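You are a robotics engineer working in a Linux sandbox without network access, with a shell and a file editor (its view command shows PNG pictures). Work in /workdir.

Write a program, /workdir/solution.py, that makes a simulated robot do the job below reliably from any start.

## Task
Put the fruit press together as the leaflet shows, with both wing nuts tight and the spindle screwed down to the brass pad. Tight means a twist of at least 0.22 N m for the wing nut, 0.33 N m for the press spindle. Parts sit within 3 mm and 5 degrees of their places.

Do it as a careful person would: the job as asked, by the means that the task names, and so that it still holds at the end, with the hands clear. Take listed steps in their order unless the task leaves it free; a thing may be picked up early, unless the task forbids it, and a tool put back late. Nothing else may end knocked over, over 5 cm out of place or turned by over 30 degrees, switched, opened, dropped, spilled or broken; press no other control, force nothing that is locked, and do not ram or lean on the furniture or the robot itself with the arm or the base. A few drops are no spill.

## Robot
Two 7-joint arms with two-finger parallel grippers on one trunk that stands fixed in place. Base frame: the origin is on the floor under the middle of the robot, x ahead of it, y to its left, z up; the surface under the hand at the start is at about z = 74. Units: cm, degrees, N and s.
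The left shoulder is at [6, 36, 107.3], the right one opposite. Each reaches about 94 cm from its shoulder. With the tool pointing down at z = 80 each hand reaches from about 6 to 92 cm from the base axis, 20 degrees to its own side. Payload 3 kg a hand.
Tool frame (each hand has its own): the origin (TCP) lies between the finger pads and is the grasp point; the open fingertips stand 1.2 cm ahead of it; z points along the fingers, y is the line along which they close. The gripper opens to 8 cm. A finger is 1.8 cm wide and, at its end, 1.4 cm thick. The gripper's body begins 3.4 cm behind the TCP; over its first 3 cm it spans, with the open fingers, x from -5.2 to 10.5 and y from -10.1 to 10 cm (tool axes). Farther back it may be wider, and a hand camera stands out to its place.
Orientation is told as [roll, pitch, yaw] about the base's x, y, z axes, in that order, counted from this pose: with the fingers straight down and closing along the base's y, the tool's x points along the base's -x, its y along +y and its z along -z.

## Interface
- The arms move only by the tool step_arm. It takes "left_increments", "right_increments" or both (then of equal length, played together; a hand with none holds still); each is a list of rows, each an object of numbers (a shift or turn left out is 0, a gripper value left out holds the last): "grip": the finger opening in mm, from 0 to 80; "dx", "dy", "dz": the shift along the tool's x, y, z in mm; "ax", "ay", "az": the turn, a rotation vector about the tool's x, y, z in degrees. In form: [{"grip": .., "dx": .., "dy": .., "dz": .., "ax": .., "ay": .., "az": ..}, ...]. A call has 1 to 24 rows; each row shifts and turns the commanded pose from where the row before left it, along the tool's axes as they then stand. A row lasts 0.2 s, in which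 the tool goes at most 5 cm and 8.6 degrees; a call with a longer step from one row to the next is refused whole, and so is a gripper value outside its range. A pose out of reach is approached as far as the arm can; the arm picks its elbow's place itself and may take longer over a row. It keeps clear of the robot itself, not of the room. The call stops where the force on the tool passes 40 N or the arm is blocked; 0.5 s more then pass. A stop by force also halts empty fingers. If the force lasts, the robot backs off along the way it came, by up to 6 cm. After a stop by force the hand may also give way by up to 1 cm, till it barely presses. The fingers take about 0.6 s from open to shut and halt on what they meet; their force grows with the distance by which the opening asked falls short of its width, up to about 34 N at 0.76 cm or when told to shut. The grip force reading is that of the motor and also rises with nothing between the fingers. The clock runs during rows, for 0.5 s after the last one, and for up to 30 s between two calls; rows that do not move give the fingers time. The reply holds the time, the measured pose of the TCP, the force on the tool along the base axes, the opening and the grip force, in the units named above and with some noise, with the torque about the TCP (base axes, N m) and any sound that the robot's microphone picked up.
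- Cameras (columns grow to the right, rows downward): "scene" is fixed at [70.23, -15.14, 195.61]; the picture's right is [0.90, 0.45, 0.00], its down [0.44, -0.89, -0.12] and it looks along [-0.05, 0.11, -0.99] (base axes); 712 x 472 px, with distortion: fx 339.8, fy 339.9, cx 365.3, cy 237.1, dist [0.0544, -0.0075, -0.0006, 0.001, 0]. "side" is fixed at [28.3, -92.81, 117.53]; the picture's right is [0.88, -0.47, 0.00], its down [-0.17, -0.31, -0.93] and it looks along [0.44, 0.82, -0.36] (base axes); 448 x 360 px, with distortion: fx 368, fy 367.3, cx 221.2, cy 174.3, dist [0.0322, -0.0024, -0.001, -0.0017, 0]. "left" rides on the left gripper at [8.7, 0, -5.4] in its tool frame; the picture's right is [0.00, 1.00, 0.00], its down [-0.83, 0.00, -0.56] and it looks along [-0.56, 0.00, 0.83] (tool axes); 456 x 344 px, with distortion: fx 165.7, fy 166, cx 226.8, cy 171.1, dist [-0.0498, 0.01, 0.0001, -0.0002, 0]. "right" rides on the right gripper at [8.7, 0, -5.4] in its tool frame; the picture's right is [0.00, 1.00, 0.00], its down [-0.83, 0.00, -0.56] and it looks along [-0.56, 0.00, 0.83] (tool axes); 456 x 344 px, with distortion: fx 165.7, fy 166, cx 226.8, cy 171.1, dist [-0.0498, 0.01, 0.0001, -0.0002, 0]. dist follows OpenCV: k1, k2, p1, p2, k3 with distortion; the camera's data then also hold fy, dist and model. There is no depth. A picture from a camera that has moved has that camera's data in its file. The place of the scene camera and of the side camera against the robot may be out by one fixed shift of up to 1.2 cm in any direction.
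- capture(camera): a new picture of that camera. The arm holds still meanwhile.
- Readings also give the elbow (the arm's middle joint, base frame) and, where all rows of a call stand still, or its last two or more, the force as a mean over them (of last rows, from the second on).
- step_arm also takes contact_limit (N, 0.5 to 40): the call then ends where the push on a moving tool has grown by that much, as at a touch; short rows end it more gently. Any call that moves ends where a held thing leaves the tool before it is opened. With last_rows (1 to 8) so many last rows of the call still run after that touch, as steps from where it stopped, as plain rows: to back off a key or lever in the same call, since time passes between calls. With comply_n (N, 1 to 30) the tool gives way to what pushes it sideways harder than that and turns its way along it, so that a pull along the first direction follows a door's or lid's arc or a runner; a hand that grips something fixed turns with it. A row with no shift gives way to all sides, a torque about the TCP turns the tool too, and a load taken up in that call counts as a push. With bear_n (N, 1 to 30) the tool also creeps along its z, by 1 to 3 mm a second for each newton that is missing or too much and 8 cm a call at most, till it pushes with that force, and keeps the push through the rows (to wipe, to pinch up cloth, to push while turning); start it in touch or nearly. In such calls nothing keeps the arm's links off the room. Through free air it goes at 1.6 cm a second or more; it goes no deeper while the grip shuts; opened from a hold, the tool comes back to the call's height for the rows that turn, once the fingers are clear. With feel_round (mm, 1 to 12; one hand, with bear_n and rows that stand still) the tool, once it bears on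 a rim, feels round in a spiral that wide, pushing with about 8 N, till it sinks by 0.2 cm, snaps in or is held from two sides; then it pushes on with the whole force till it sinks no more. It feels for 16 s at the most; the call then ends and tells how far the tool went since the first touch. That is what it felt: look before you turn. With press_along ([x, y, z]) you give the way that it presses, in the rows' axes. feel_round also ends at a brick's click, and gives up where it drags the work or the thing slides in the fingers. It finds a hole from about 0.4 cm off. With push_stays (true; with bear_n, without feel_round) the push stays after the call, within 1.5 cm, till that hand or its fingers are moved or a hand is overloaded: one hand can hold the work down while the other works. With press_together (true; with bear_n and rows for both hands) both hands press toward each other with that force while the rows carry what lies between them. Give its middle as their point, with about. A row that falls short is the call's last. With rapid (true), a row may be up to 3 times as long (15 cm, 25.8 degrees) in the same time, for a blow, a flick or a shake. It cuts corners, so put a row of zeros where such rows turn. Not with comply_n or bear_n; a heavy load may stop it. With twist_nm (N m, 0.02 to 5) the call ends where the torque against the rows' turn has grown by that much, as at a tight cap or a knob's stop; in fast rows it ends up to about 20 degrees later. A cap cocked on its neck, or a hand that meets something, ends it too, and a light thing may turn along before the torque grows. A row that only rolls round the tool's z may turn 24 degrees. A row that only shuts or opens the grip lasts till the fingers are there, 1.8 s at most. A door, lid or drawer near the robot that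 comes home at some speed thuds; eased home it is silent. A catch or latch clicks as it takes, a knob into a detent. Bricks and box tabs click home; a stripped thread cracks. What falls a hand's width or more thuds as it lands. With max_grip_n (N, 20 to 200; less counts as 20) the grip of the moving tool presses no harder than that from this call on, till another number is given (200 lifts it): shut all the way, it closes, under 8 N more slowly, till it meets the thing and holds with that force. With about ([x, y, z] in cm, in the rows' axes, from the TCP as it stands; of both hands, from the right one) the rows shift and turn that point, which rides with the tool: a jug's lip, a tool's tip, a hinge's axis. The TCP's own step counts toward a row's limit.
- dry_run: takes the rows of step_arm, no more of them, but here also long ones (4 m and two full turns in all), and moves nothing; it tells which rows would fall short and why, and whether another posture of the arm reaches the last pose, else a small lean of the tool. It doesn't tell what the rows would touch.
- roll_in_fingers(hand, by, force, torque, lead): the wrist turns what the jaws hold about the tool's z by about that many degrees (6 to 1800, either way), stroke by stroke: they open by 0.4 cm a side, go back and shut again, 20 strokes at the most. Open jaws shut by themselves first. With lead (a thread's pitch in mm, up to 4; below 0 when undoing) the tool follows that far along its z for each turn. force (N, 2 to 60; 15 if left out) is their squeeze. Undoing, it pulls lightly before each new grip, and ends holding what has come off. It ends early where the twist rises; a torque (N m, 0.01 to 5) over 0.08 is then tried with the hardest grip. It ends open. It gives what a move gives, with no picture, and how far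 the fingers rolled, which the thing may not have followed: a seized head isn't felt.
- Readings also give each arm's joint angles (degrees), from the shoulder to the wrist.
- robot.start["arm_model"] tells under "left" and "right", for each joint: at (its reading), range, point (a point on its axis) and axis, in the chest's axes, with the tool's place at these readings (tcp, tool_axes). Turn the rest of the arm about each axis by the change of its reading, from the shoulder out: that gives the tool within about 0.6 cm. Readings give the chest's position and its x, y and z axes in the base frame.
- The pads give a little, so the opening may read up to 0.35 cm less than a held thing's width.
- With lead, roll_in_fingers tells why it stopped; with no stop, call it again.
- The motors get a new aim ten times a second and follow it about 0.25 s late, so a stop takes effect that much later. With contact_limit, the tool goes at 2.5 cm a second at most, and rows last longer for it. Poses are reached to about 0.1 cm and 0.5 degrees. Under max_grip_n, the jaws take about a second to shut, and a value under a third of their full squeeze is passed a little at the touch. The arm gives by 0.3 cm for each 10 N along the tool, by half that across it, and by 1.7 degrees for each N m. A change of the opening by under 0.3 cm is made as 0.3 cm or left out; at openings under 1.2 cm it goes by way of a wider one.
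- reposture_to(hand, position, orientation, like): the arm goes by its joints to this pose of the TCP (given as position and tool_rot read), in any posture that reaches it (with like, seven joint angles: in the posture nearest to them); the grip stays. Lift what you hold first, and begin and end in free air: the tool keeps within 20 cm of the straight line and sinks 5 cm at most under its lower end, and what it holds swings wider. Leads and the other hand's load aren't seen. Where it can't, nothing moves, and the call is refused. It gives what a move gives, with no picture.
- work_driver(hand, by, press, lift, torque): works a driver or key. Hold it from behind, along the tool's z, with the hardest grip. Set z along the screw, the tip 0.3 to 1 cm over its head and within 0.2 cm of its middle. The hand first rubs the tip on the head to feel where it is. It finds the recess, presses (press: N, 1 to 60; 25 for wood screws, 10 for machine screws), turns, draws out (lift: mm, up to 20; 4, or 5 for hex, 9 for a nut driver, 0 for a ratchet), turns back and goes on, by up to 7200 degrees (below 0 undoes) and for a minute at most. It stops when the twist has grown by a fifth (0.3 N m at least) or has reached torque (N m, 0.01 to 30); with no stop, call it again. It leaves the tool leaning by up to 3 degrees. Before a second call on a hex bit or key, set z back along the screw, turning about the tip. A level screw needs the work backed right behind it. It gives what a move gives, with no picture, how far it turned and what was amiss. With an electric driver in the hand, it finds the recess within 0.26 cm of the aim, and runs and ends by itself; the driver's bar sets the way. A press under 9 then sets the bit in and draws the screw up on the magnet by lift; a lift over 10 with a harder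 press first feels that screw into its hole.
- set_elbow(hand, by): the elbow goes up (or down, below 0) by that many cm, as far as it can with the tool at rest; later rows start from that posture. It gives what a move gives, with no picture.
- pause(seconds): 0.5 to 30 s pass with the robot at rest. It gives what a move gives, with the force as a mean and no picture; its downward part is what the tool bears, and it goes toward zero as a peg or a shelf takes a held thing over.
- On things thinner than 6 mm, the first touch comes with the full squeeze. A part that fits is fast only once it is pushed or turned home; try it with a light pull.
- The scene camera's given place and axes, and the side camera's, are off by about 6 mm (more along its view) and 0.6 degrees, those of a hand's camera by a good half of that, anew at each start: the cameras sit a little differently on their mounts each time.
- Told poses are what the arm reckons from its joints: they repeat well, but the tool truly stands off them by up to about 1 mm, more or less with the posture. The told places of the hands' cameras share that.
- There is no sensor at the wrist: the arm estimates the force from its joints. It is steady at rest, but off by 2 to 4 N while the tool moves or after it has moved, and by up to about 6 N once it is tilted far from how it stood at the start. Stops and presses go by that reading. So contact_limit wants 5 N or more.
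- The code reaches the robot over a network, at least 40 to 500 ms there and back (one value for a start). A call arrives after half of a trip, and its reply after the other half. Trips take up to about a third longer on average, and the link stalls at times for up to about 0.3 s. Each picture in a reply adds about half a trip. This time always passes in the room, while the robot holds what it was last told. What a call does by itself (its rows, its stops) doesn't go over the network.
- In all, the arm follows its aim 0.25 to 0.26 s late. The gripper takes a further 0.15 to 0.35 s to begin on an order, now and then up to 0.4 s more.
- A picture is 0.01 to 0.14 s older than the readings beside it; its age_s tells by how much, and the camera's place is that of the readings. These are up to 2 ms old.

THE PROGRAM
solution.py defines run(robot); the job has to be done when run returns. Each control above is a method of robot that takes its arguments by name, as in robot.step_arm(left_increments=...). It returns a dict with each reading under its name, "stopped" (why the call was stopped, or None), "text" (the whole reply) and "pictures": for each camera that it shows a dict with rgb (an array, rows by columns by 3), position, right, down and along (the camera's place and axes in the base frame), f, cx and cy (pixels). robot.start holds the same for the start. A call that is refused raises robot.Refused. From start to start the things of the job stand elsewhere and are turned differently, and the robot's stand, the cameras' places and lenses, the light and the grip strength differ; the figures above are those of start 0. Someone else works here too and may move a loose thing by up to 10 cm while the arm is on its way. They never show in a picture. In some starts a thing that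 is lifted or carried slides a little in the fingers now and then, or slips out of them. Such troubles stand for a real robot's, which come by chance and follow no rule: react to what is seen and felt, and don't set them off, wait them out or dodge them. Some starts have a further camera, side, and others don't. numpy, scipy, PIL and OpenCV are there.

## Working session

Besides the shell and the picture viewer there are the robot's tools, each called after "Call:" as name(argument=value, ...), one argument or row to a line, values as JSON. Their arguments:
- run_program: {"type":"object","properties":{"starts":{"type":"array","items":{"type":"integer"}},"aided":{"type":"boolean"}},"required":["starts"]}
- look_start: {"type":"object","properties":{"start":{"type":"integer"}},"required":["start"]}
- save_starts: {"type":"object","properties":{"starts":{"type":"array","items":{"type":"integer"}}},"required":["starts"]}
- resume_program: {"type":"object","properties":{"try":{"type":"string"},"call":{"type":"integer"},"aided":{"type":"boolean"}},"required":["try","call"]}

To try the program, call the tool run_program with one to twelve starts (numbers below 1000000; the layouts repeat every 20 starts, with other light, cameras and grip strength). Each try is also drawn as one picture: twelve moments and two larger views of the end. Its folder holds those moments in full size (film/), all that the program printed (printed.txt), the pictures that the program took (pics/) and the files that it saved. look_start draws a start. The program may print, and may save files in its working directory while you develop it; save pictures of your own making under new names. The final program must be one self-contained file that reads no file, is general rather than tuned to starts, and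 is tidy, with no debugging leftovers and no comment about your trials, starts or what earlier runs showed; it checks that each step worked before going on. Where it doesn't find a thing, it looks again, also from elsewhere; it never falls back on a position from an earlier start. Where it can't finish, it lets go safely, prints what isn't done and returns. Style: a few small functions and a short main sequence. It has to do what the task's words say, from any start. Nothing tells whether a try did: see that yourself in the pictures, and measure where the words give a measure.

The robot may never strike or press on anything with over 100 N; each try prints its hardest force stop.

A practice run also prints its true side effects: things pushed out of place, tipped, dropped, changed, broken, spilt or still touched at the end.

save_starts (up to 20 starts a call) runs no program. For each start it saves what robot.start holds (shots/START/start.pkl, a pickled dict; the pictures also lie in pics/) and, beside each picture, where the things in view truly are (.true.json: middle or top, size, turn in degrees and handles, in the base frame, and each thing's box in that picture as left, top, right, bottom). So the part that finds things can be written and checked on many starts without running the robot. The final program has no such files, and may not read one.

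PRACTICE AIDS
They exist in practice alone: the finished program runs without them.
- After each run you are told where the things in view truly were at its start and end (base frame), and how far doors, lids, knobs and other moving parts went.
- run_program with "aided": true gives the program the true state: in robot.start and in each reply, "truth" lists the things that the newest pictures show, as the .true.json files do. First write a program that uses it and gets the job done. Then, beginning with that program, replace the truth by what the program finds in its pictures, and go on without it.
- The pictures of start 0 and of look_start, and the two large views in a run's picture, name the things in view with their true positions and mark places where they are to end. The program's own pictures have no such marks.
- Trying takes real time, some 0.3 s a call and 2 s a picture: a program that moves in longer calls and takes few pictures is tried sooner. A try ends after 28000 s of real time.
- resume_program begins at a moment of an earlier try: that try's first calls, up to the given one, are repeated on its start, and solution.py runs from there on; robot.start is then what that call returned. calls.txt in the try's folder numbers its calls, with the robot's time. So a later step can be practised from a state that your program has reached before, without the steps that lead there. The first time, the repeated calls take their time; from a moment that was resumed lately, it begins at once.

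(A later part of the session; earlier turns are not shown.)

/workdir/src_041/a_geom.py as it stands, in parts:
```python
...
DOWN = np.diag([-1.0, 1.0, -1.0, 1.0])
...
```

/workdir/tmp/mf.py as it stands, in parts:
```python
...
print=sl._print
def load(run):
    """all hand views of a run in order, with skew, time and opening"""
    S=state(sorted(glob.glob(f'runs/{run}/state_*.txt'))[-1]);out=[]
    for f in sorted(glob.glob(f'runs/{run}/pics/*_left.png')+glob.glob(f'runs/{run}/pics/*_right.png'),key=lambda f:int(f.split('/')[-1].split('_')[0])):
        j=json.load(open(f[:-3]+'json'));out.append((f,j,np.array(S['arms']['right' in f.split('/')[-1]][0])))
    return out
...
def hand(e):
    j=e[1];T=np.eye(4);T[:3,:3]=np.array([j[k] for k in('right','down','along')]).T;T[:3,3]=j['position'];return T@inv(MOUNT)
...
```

Call:
run_program(
  starts=[326,310,313,316,301,302,312,315],
)

```text
start 326: the program ran to its end; ended at 1242 s after 809 calls; force stops 0; side effects: none; picture: runs/043_start326/film.png
truly, at the start (base frame, cm): press pan middle [65.8, -2.1, 82.9], turned -91.0 degrees; socket ring middle [69.6, 28.6, 75.0], turned 92.0 degrees; oak stave middle [49.6, 37.8, 79.6], turned -93.0 degrees; oak stave middle [49.4, 33.2, 79.6], turned -93.0 degrees; oak stave middle [49.2, 28.6, 79.6], turned -93.0 degrees; oak stave middle [49.0, 24.1, 79.6], turned -93.0 degrees; oak stave middle [48.8, 19.5, 79.6], turned -93.0 degrees; oak stave middle [48.6, 14.9, 79.6], turned -93.0 degrees; oak stave middle [55.6, 37.6, 79.6], turned -93.0 degrees; oak stave middle [55.4, 33.0, 79.6], turned -93.0 degrees; oak stave middle [55.2, 28.4, 79.6], turned -93.0 degrees; oak stave middle [55.0, 23.8, 79.6], turned -93.0 degrees; oak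 stave middle [54.8, 19.2, 79.6], turned -93.0 degrees; oak stave middle [54.5, 14.6, 79.6], turned -93.0 degrees; top hoop middle [80.4, -26.0, 74.7], turned -89.0 degrees; beech ram middle [84.6, -43.7, 79.4], turned 63.0 degrees
truly, at the end (base frame, cm): press pan middle [65.8, -2.1, 82.9], turned -91.0 degrees; socket ring middle [66.9, -2.1, 78.0], turned 89.0 degrees; oak stave middle [62.7, 2.2, 82.4], turned 44.0 degrees; oak stave middle [65.4, 3.8, 82.4], turned 14.0 degrees; oak stave middle [68.5, 3.7, 82.4], turned -16.0 degrees; oak stave middle [71.2, 2.1, 82.4], turned -46.0 degrees; oak stave middle [72.7, -0.6, 82.4], turned -76.0 degrees; oak stave middle [72.6, -3.7, 82.4], turned -106.0 degrees; oak stave middle [61.1, -0.4, 82.4], turned -105.0 degrees; oak stave middle [61.1, -3.5, 82.4], turned -76.0 degrees; oak stave middle [62.6, -6.2, 82.4], turned -46.0 degrees; oak stave middle [65.2, -7.8, 82.4], turned -16.0 degrees; oak stave middle [68.3, -7.9, 82.4], turned 14.0 degrees; oak stave middle [71.1, -6.3, 82.4], turned -136.0 degrees; top hoop middle [67.0, -2.0, 86.9], turned -90.0 degrees; beech ram middle [66.9, -2.1, 82.4], turned 151.0 degrees
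The nut is tight at 0.87 N m, after 6.2 turns.
The nut is tight at 0.61 N m, after 6.1 turns.
The spindle is tight at 0.83 N m, after 4.0 turns.
The press is together.

start 310: the program ran to its end; ended at 813 s after 504 calls; force stops 0; side effects: none; picture: runs/043_start310/film.png
truly, at the start (base frame, cm): press pan middle [60.3, -4.9, 82.9], turned -91.0 degrees; socket ring middle [67.6, 21.1, 75.0], turned 101.0 degrees; oak stave middle [47.4, 41.5, 79.6], turned -88.0 degrees; oak stave middle [47.6, 36.9, 79.6], turned -88.0 degrees; oak stave middle [47.8, 32.3, 79.6], turned -88.0 degrees; oak stave middle [47.9, 27.7, 79.6], turned -88.0 degrees; oak stave middle [48.1, 23.1, 79.6], turned -88.0 degrees; oak stave middle [48.3, 18.5, 79.6], turned -88.0 degrees; oak stave middle [53.4, 41.7, 79.6], turned -88.0 degrees; oak stave middle [53.6, 37.1, 79.6], turned -88.0 degrees; oak stave middle [53.8, 32.5, 79.6], turned -88.0 degrees; oak stave middle [53.9, 27.9, 79.6], turned -88.0 degrees; oak stave middle [54.1, 23.3, 79.6], turned -88.0 degrees; oak stave middle [54.3, 18.7, 79.6], turned -88.0 degrees; top hoop middle [71.5, -29.7, 74.7], turned 168.0 degrees; beech ram middle [66.5, -55.5, 79.4], turned 170.0 degrees
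truly, at the end (base frame, cm): press pan middle [60.3, -4.9, 82.9], turned -91.0 degrees; socket ring middle [66.1, 20.0, 75.0], turned 120.0 degrees; oak stave middle [47.4, 41.5, 79.6], turned -88.0 degrees; oak stave middle [47.6, 36.9, 79.6], turned -88.0 degrees; oak stave middle [47.8, 32.3, 79.6], turned -88.0 degrees; oak stave middle [47.9, 27.7, 79.6], turned -88.0 degrees; oak stave middle [48.1, 23.1, 79.6], turned -88.0 degrees; oak stave middle [48.3, 18.5, 79.6], turned -88.0 degrees; oak stave middle [53.4, 41.7, 79.6], turned -88.0 degrees; oak stave middle [53.6, 37.1, 79.6], turned -88.0 degrees; oak stave middle [53.8, 32.5, 79.6], turned -88.0 degrees; oak stave middle [53.9, 27.9, 79.6], turned -88.0 degrees; oak stave middle [54.1, 23.3, 79.6], turned -88.0 degrees; oak stave middle [54.3, 18.7, 79.6], turned -88.0 degrees; top hoop middle [71.5, -29.7, 74.7], turned 168.0 degrees; beech ram middle [66.5, -55.5, 79.4], turned 170.0 degrees
Setback with the ring: the rods are not where they were.
Setback with the ring: the rods are not where they were.
Setback with the ring: the ring does not go in.
Setback with the ring: the rods are not where they were.
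Setback with the ring: the rods are not where they were.
Setback with the ring: the rods are not where they were.
Setback with the ring: the rods are not where they were.
Setback with the ring: the rods are not where they were.
Setback with the ring: the rods are not where they were.
Setback with the ring: the ring does not go in.
Not done: picking up the ring and all that follows.

start 313: the program ran to its end; ended at 1364 s after 894 calls; force stops 0; side effects: none; picture: runs/043_start313/film.png
truly, at the start (base frame, cm): press pan middle [69.6, -3.5, 82.9], turned -87.0 degrees; socket ring middle [72.7, 26.1, 75.0], turned 54.0 degrees; oak stave middle [50.1, 41.5, 79.6], turned -97.0 degrees; oak stave middle [49.5, 37.0, 79.6], turned -97.0 degrees; oak stave middle [48.9, 32.4, 79.6], turned -97.0 degrees; oak stave middle [48.3, 27.8, 79.6], turned -97.0 degrees; oak stave middle [47.8, 23.3, 79.6], turned -97.0 degrees; oak stave middle [47.2, 18.7, 79.6], turned -97.0 degrees; oak stave middle [56.0, 40.8, 79.6], turned -97.0 degrees; oak stave middle [55.4, 36.2, 79.6], turned -97.0 degrees; oak stave middle [54.9, 31.6, 79.6], turned -97.0 degrees; oak stave middle [54.3, 27.1, 79.6], turned -97.0 degrees; oak stave middle [53.7, 22.5, 79.6], turned -97.0 degrees; oak stave middle [53.1, 18.0, 79.6], turned -97.0 degrees; top hoop middle [76.2, -27.8, 74.7], turned -91.0 degrees; beech ram middle [78.6, -42.8, 79.4], turned 111.0 degrees
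truly, at the end (base frame, cm): press pan middle [69.6, -3.5, 82.9], turned -88.0 degrees; socket ring middle [70.7, -3.4, 78.0], turned 92.0 degrees; oak stave middle [66.3, 0.6, 82.4], turned 47.0 degrees; oak stave middle [69.0, 2.3, 82.4], turned 17.0 degrees; oak stave middle [72.0, 2.4, 82.4], turned -13.0 degrees; oak stave middle [74.8, 0.9, 82.4], turned -43.0 degrees; oak stave middle [76.4, -1.7, 82.4], turned -73.0 degrees; oak stave middle [76.6, -4.8, 82.4], turned 77.0 degrees; oak stave middle [64.9, -2.1, 82.4], turned -103.0 degrees; oak stave middle [65.0, -5.2, 82.4], turned -73.0 degrees; oak stave middle [66.6, -7.8, 82.4], turned -43.0 degrees; oak stave middle [69.4, -9.3, 82.4], turned 167.0 degrees; oak stave middle [72.5, -9.2, 82.4], turned -163.0 degrees; oak stave middle [75.1, -7.5, 82.4], turned -133.0 degrees; top hoop middle [70.8, -3.4, 86.9], turned -74.0 degrees; beech ram middle [70.8, -3.6, 82.4], turned -157.0 degrees
The nut is tight at 0.70 N m, after 6.2 turns.
The nut is tight at 0.74 N m, after 6.1 turns.
The spindle is tight at 0.82 N m, after 4.0 turns.
The press is together.

start 316: the program ran to its end; ended at 1419 s after 869 calls; force stops 0; side effects: none; picture: runs/043_start316/film.png
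truly, at the start (base frame, cm): press pan middle [54.5, 3.4, 82.9], turned -93.0 degrees; socket ring middle [60.3, 31.1, 75.0], turned -111.0 degrees; oak stave middle [33.5, 47.3, 79.6], turned -95.0 degrees; oak stave middle [33.1, 42.7, 79.6], turned -95.0 degrees; oak stave middle [32.7, 38.2, 79.6], turned -95.0 degrees; oak stave middle [32.2, 33.6, 79.6], turned -95.0 degrees; oak stave middle [31.8, 29.0, 79.6], turned -95.0 degrees; oak stave middle [31.4, 24.4, 79.6], turned -95.0 degrees; oak stave middle [39.5, 46.8, 79.6], turned -95.0 degrees; oak stave middle [39.1, 42.2, 79.6], turned -95.0 degrees; oak stave middle [38.6, 37.6, 79.6], turned -95.0 degrees; oak stave middle [38.2, 33.0, 79.6], turned -95.0 degrees; oak stave middle [37.8, 28.5, 79.6], turned -95.0 degrees; oak stave middle [37.4, 23.9, 79.6], turned -95.0 degrees; top hoop middle [60.9, -18.1, 74.7], turned -177.0 degrees; beech ram middle [56.1, -42.7, 79.4], turned 171.0 degrees
truly, at the end (base frame, cm): press pan middle [54.5, 3.4, 82.9], turned -93.0 degrees; socket ring middle [55.6, 3.5, 78.0], turned -93.0 degrees; oak stave middle [51.6, 7.9, 82.4], turned 42.0 degrees; oak stave middle [54.3, 9.3, 82.4], turned 12.0 degrees; oak stave middle [57.4, 9.2, 82.4], turned 162.0 degrees; oak stave middle [60.1, 7.5, 82.4], turned -48.0 degrees; oak stave middle [61.5, 4.8, 82.4], turned -78.0 degrees; oak stave middle [61.3, 1.7, 82.4], turned -108.0 degrees; oak stave middle [49.9, 5.3, 82.4], turned -108.0 degrees; oak stave middle [49.7, 2.2, 82.4], turned -78.0 degrees; oak stave middle [51.2, -0.6, 82.4], turned -47.0 degrees; oak stave middle [53.8, -2.3, 82.4], turned 163.0 degrees; oak stave middle [56.9, -2.4, 82.4], turned 13.0 degrees; oak stave middle [59.7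, -0.9, 82.4], turned -138.0 degrees; top hoop middle [55.7, 3.6, 86.9], turned -150.0 degrees; beech ram middle [55.8, 3.4, 82.4], turned -176.0 degrees
The nut is tight at 0.71 N m, after 6.2 turns.
The nut is tight at 0.69 N m, after 6.2 turns.
The spindle is tight at 1.09 N m, after 4.0 turns.
The press is together.

start 301: the program ran to its end; ended at 1677 s after 861 calls; force stops 0; side effects: none; picture: runs/043_start301/film.png
truly, at the start (base frame, cm): press pan middle [67.0, 1.5, 82.9], turned -99.0 degrees; socket ring middle [75.5, 44.3, 75.0], turned 30.0 degrees; oak stave middle [47.6, 44.4, 79.6], turned -91.0 degrees; oak stave middle [47.5, 39.8, 79.6], turned -91.0 degrees; oak stave middle [47.4, 35.2, 79.6], turned -91.0 degrees; oak stave middle [47.3, 30.6, 79.6], turned -91.0 degrees; oak stave middle [47.1, 26.0, 79.6], turned -91.0 degrees; oak stave middle [47.0, 21.4, 79.6], turned -91.0 degrees; oak stave middle [53.6, 44.2, 79.6], turned -91.0 degrees; oak stave middle [53.5, 39.6, 79.6], turned -91.0 degrees; oak stave middle [53.4, 35.0, 79.6], turned -91.0 degrees; oak stave middle [53.3, 30.4, 79.6], turned -91.0 degrees; oak stave middle [53.1, 25.8, 79.6], turned -91.0 degrees; oak stave middle [53.0, 21.2, 79.6], turned -91.0 degrees; top hoop middle [77.5, -23.4, 74.7], turned -82.0 degrees; beech ram middle [73.9, -44.6, 79.4], turned 36.0 degrees
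truly, at the end (base frame, cm): press pan middle [67.0, 1.4, 82.9], turned -99.0 degrees; socket ring middle [68.1, 1.3, 78.0], turned 81.0 degrees; oak stave middle [62.6, 3.7, 82.4], turned -114.0 degrees; oak stave middle [62.2, 0.7, 82.4], turned -84.0 degrees; oak stave middle [63.3, -2.2, 82.4], turned -54.0 degrees; oak stave middle [65.7, -4.1, 82.4], turned 156.0 degrees; oak stave middle [68.7, -4.6, 82.4], turned 6.0 degrees; oak stave middle [71.6, -3.5, 82.4], turned 36.0 degrees; oak stave middle [64.6, 6.1, 82.4], turned 36.0 degrees; oak stave middle [67.5, 7.3, 82.4], turned 6.0 degrees; oak stave middle [70.6, 6.8, 82.4], turned -24.0 degrees; oak stave middle [73.0, 4.9, 82.4], turned -54.0 degrees; oak stave middle [74.1, 1.9, 82.4], turned -84.0 degrees; oak stave middle [73.6, -1.1, 82.4], turned -114.0 degrees; top hoop middle [68.2, 1.4, 86.9], turned -61.0 degrees; beech ram middle [68.1, 1.3, 82.4], turned 26.0 degrees
Setback with the bar: the bar is not where it was.
The nut is tight at 0.66 N m, after 6.2 turns.
The nut is tight at 0.68 N m, after 6.0 turns.
The spindle is tight at 0.75 N m, after 4.0 turns.
The press is together.

start 302: the program ran to its end; ended at 1629 s after 897 calls; force stops 0; side effects: none; picture: runs/043_start302/film.png
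truly, at the start (base frame, cm): press pan middle [50.9, -0.7, 82.9], turned -91.0 degrees; socket ring middle [62.1, 35.0, 75.0], turned -16.0 degrees; oak stave middle [36.8, 47.1, 79.6], turned -101.0 degrees; oak stave middle [36.0, 42.6, 79.6], turned -101.0 degrees; oak stave middle [35.1, 38.1, 79.6], turned -101.0 degrees; oak stave middle [34.2, 33.6, 79.6], turned -101.0 degrees; oak stave middle [33.3, 29.1, 79.6], turned -101.0 degrees; oak stave middle [32.4, 24.6, 79.6], turned -101.0 degrees; oak stave middle [42.7, 46.0, 79.6], turned -101.0 degrees; oak stave middle [41.9, 41.5, 79.6], turned -101.0 degrees; oak stave middle [41.0, 37.0, 79.6], turned -101.0 degrees; oak stave middle [40.1, 32.4, 79.6], turned -101.0 degrees; oak stave middle [39.2, 27.9, 79.6], turned -101.0 degrees; oak stave middle [38.3, 23.4, 79.6], turned -101.0 degrees; top hoop middle [56.5, -23.7, 74.7], turned -92.0 degrees; beech ram middle [64.2, -41.6, 79.4], turned 47.0 degrees
truly, at the end (base frame, cm): press pan middle [50.9, -0.7, 82.9], turned -91.0 degrees; socket ring middle [52.0, -0.7, 78.0], turned -91.0 degrees; oak stave middle [47.9, 3.7, 82.4], turned -136.0 degrees; oak stave middle [50.6, 5.2, 82.4], turned 14.0 degrees; oak stave middle [53.7, 5.1, 82.4], turned -16.0 degrees; oak stave middle [56.3, 3.5, 82.4], turned -46.0 degrees; oak stave middle [57.8, 0.8, 82.4], turned -77.0 degrees; oak stave middle [57.7, -2.4, 82.4], turned -106.0 degrees; oak stave middle [46.2, 1.0, 82.4], turned -106.0 degrees; oak stave middle [46.1, -2.1, 82.4], turned -76.0 degrees; oak stave middle [47.7, -4.8, 82.4], turned -46.0 degrees; oak stave middle [50.3, -6.4, 82.4], turned 164.0 degrees; oak stave middle [53.4, -6.5, 82.4], turned 13.0 degrees; oak stave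 middle [56.2, -5.0, 82.4], turned -136.0 degrees; top hoop middle [52.0, -0.6, 86.9], turned -65.0 degrees; beech ram middle [52.1, -0.8, 82.4], turned 136.0 degrees
Setback with the staves: the left hand does not reach its place.
The nut is tight at 0.72 N m, after 6.1 turns.
The nut is tight at 0.63 N m, after 6.1 turns.
The spindle is tight at 0.77 N m, after 4.0 turns.
The press is together.

start 312: the program ran to its end; ended at 1813 s after 1164 calls; force stops 0; side effects: none; picture: runs/043_start312/film.png
truly, at the start (base frame, cm): press pan middle [64.6, -5.2, 82.9], turned 88.0 degrees; socket ring middle [66.5, 20.6, 75.0], turned 83.0 degrees; oak stave middle [48.0, 43.9, 79.6], turned -96.0 degrees; oak stave middle [47.5, 39.3, 79.6], turned -96.0 degrees; oak stave middle [47.0, 34.7, 79.6], turned -96.0 degrees; oak stave middle [46.6, 30.2, 79.6], turned -96.0 degrees; oak stave middle [46.1, 25.6, 79.6], turned -96.0 degrees; oak stave middle [45.6, 21.0, 79.6], turned -96.0 degrees; oak stave middle [54.0, 43.2, 79.6], turned -96.0 degrees; oak stave middle [53.5, 38.7, 79.6], turned -96.0 degrees; oak stave middle [53.0, 34.1, 79.6], turned -96.0 degrees; oak stave middle [52.5, 29.5, 79.6], turned -96.0 degrees; oak stave middle [52.0, 24.9, 79.6], turned -96.0 degrees; oak stave middle [51.5, 20.4, 79.6], turned -96.0 degrees; top hoop middle [69.0, -27.7, 74.7], turned 2.0 degrees; beech ram middle [72.3, -47.2, 79.4], turned 15.0 degrees
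truly, at the end (base frame, cm): press pan middle [64.6, -5.2, 82.9], turned 89.0 degrees; socket ring middle [63.5, -5.1, 78.0], turned 89.0 degrees; oak stave middle [59.3, -0.8, 82.4], turned 44.0 degrees; oak stave middle [62.0, 0.7, 82.4], turned 14.0 degrees; oak stave middle [65.2, 0.6, 82.4], turned -16.0 degrees; oak stave middle [67.8, -1.0, 82.4], turned -47.0 degrees; oak stave middle [69.3, -3.7, 82.4], turned -76.0 degrees; oak stave middle [69.3, -6.8, 82.4], turned -107.0 degrees; oak stave middle [57.8, -3.4, 82.4], turned -107.0 degrees; oak stave middle [57.7, -6.5, 82.4], turned -77.0 degrees; oak stave middle [59.1, -9.2, 82.4], turned -46.0 degrees; oak stave middle [61.7, -10.9, 82.4], turned -17.0 degrees; oak stave middle [64.9, -11.0, 82.4], turned 14.0 degrees; oak stave middle [67.7, -9.5, 82.4], turned -137.0 degrees; top hoop middle [63.6, -5.1, 86.9], turned 15.0 degrees; beech ram middle [63.5, -5.2, 82.4], turned 27.0 degrees
Setback with the staves: the stave has slipped out of the fingers.
Setback with the staves: the stave has slipped out of the fingers.
Setback with picking up the stave: no way to pick up the fallen stave.
Setback with the hoop: the hoop is not where it was.
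The nut is tight at 0.73 N m, after 6.0 turns.
The nut is tight at 0.62 N m, after 6.3 turns.
Setback with the spindle: the spindle has slipped out of the fingers.
The spindle is tight at 1.17 N m, after 4.0 turns.
The press is together.

start 315: the program ran to its end; ended at 1317 s after 848 calls; force stops 0; side effects: none; picture: runs/043_start315/film.png
truly, at the start (base frame, cm): press pan middle [48.7, -3.6, 82.9], turned -88.0 degrees; socket ring middle [58.5, 31.4, 75.0], turned -105.0 degrees; oak stave middle [37.6, 39.5, 79.6], turned -93.0 degrees; oak stave middle [37.3, 34.9, 79.6], turned -93.0 degrees; oak stave middle [37.1, 30.3, 79.6], turned -93.0 degrees; oak stave middle [36.9, 25.7, 79.6], turned -93.0 degrees; oak stave middle [36.6, 21.1, 79.6], turned -93.0 degrees; oak stave middle [36.4, 16.5, 79.6], turned -93.0 degrees; oak stave middle [43.6, 39.2, 79.6], turned -93.0 degrees; oak stave middle [43.3, 34.6, 79.6], turned -93.0 degrees; oak stave middle [43.1, 30.0, 79.6], turned -93.0 degrees; oak stave middle [42.9, 25.4, 79.6], turned -93.0 degrees; oak stave middle [42.6, 20.8, 79.6], turned -93.0 degrees; oak stave middle [42.4, 16.2, 79.6], turned -93.0 degrees; top hoop middle [60.4, -26.5, 74.7], turned -1.0 degrees; beech ram middle [60.7, -42.1, 79.4], turned -99.0 degrees
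truly, at the end (base frame, cm): press pan middle [48.7, -3.6, 82.9], turned -88.0 degrees; socket ring middle [49.9, -3.5, 78.0], turned -88.0 degrees; oak stave middle [45.5, 0.6, 82.4], turned 47.0 degrees; oak stave middle [48.2, 2.2, 82.4], turned -163.0 degrees; oak stave middle [51.2, 2.4, 82.4], turned -13.0 degrees; oak stave middle [54.0, 0.9, 82.4], turned -43.0 degrees; oak stave middle [55.7, -1.7, 82.4], turned -73.0 degrees; oak stave middle [55.7, -4.8, 82.4], turned -103.0 degrees; oak stave middle [44.1, -2.1, 82.4], turned -103.0 degrees; oak stave middle [44.2, -5.2, 82.4], turned -73.0 degrees; oak stave middle [45.8, -7.8, 82.4], turned -43.0 degrees; oak stave middle [48.5, -9.3, 82.4], turned -13.0 degrees; oak stave middle [51.6, -9.2, 82.4], turned 17.0 degrees; oak stave middle [54.2, -7.6, 82.4], turned -133.0 degrees; top hoop middle [49.9, -3.4, 86.9], turned 30.0 degrees; beech ram middle [49.9, -3.5, 82.4], turned -97.0 degrees
Setback with the ring: the ring is not where it was.
The nut is tight at 0.72 N m, after 6.1 turns.
The nut is tight at 0.62 N m, after 6.1 turns.
The spindle is tight at 1.37 N m, after 4.1 turns.
The press is together.
```

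```bash
cd /workdir && cat > tmp/t78.py <<'E'
from mf import *
run=sys.argv[1]
fs=sorted(glob.glob(f'runs/{run}/pics/*_left.png')+glob.glob(f'runs/{run}/pics/*_right.png'),key=lambda f:int(f.split('/')[-1].split('_')[0]))
for i,f in enumerate(fs[:int(sys.argv[2])]):
    j=json.load(open(f[:-3]+'json'));print(i,f.split('/')[-1],j['position'],np.round(six(hand((f,j,0))@DOWN)[3:]))
E
python3 tmp/t78.py 043_start310 60
```

```text
0 000_left.png [51.66, 25.14, 113.92] [ 0.  0. -0.]
1 000_right.png [52.14, -27.87, 114.75] [-0.  0.  0.]
2 005_right.png [45.66, -43.97, 112.91] [-0. 20. -0.]
3 008_right.png [64.62, -41.96, 111.94] [-0. 12. -0.]
4 012_right.png [62.55, -12.02, 111.89] [-0. 12. -0.]
5 015_right.png [45.62, -12.07, 112.87] [ 0. 20. -0.]
6 020_left.png [45.74, 44.05, 113.04] [-0. 20. -0.]
7 024_left.png [64.68, 41.95, 112.13] [ 0. 12. -0.]
8 028_left.png [62.63, 12.01, 112.01] [-0. 12. -0.]
9 031_left.png [45.7, 12.0, 113.02] [-0. 20.  0.]
10 036_right.png [43.29, -37.93, 93.31] [ 0. 30. -3.]
11 040_right.png [32.94, -30.45, 91.71] [ -0. -10. -33.]
12 044_right.png [45.7, -44.01, 112.92] [-0. 20. -0.]
13 047_right.png [64.58, -42.04, 111.89] [ 0. 12.  0.]
14 051_right.png [62.53, -12.05, 111.89] [ 0. 12.  0.]
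15 054_right.png [45.62, -12.05, 112.87] [ 0. 20. -0.]
16 059_right.png [53.21, -31.47, 93.34] [ 0. 30.  5.]
17 062_right.png [52.94, -31.88, 94.03] [ 0. 30.  5.]
18 067_right.png [50.77, -24.12, 87.58] [ -0.  -0. -65.]
19 072_right.png [43.76, -32.72, 84.21] [  0. -15.   5.]
20 076_right.png [56.56, -39.88, 87.5] [  0.  -0. 105.]
21 081_left.png [45.68, 44.04, 113.07] [-0. 20. -0.]
22 084_left.png [64.71, 42.0, 112.07] [-0. 12.  0.]
23 088_left.png [62.75, 11.97, 112.11] [-0. 12.  0.]
24 091_left.png [45.74, 12.05, 112.99] [-0. 20. -0.]
25 096_left.png [65.18, 21.26, 93.39] [ -0.  27. -14.]
26 099_left.png [66.08, 21.09, 94.98] [ -0.  30. -14.]
27 103_left.png [62.59, 13.76, 88.48] [ 0.  0. 56.]
28 106_left.png [57.05, 23.26, 88.45] [  0. -15. -14.]
29 111_left.png [70.78, 28.47, 88.49] [  -0.    0. -114.]
30 117_right.png [59.45, -6.38, 103.14] [ 0. 30. 29.]
31 122_right.png [44.69, -5.01, 99.1] [  0. -10.  -1.]
32 128_left.png [61.1, 3.89, 100.49] [ -0.   0. -90.]
33 133_left.png [60.91, -14.45, 100.49] [   0.   -0. -133.]
34 139_left.png [65.32, 21.69, 93.42] [ -0.  27. -14.]
35 145_right.png [58.98, -6.42, 103.69] [ 0. 30. 29.]
36 148_right.png [44.22, -5.09, 99.76] [  0. -10.  -1.]
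37 154_left.png [61.29, 4.12, 100.47] [ -0.  -0. -90.]
38 157_left.png [61.14, -14.39, 100.55] [   0.   -0. -132.]
39 163_left.png [65.3, 21.84, 93.46] [ -0.  27. -14.]
40 170_right.png [59.01, -6.43, 103.73] [ 0. 30. 29.]
41 173_right.png [44.2, -5.13, 99.78] [  0. -10.  -1.]
42 179_left.png [61.14, 4.08, 100.5] [  0.   0. -90.]
43 183_left.png [61.0, -14.42, 100.45] [  -0.    0. -133.]
44 189_left.png [69.15, 31.7, 89.89] [  0.  -0. -64.]
45 192_left.png [69.16, 31.62, 83.95] [  0.  -0. -64.]
46 200_left.png [65.13, 4.4, 100.32] [  0.  -0. -78.]
47 203_left.png [64.99, 4.43, 99.15] [  0.  -0. -78.]
48 210_left.png [64.91, 4.47, 98.97] [  1.   1. -78.]
49 213_left.png [65.0, 3.16, 100.56] [ -0.   9. -77.]
50 216_left.png [65.02, 2.94, 100.85] [ -0.  11. -77.]
51 219_left.png [65.12, 2.99, 100.84] [ -0.  11. -77.]
52 225_left.png [65.18, 3.1, 100.68] [ -0.  11. -77.]
53 230_left.png [65.2, 3.18, 100.69] [  0.  11. -77.]
54 237_left.png [65.33, 3.29, 100.62] [  0.  11. -78.]
55 240_left.png [65.3, 2.18, 101.59] [  0.  17. -77.]
56 245_left.png [65.36, 2.24, 101.55] [ -0.  17. -77.]
57 250_left.png [65.29, 2.24, 101.54] [  0.  17. -77.]
58 256_left.png [65.3, 2.22, 101.57] [  0.  18. -77.]
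59 262_left.png [65.29, 2.23, 101.49] [  1.  19. -77.]
```

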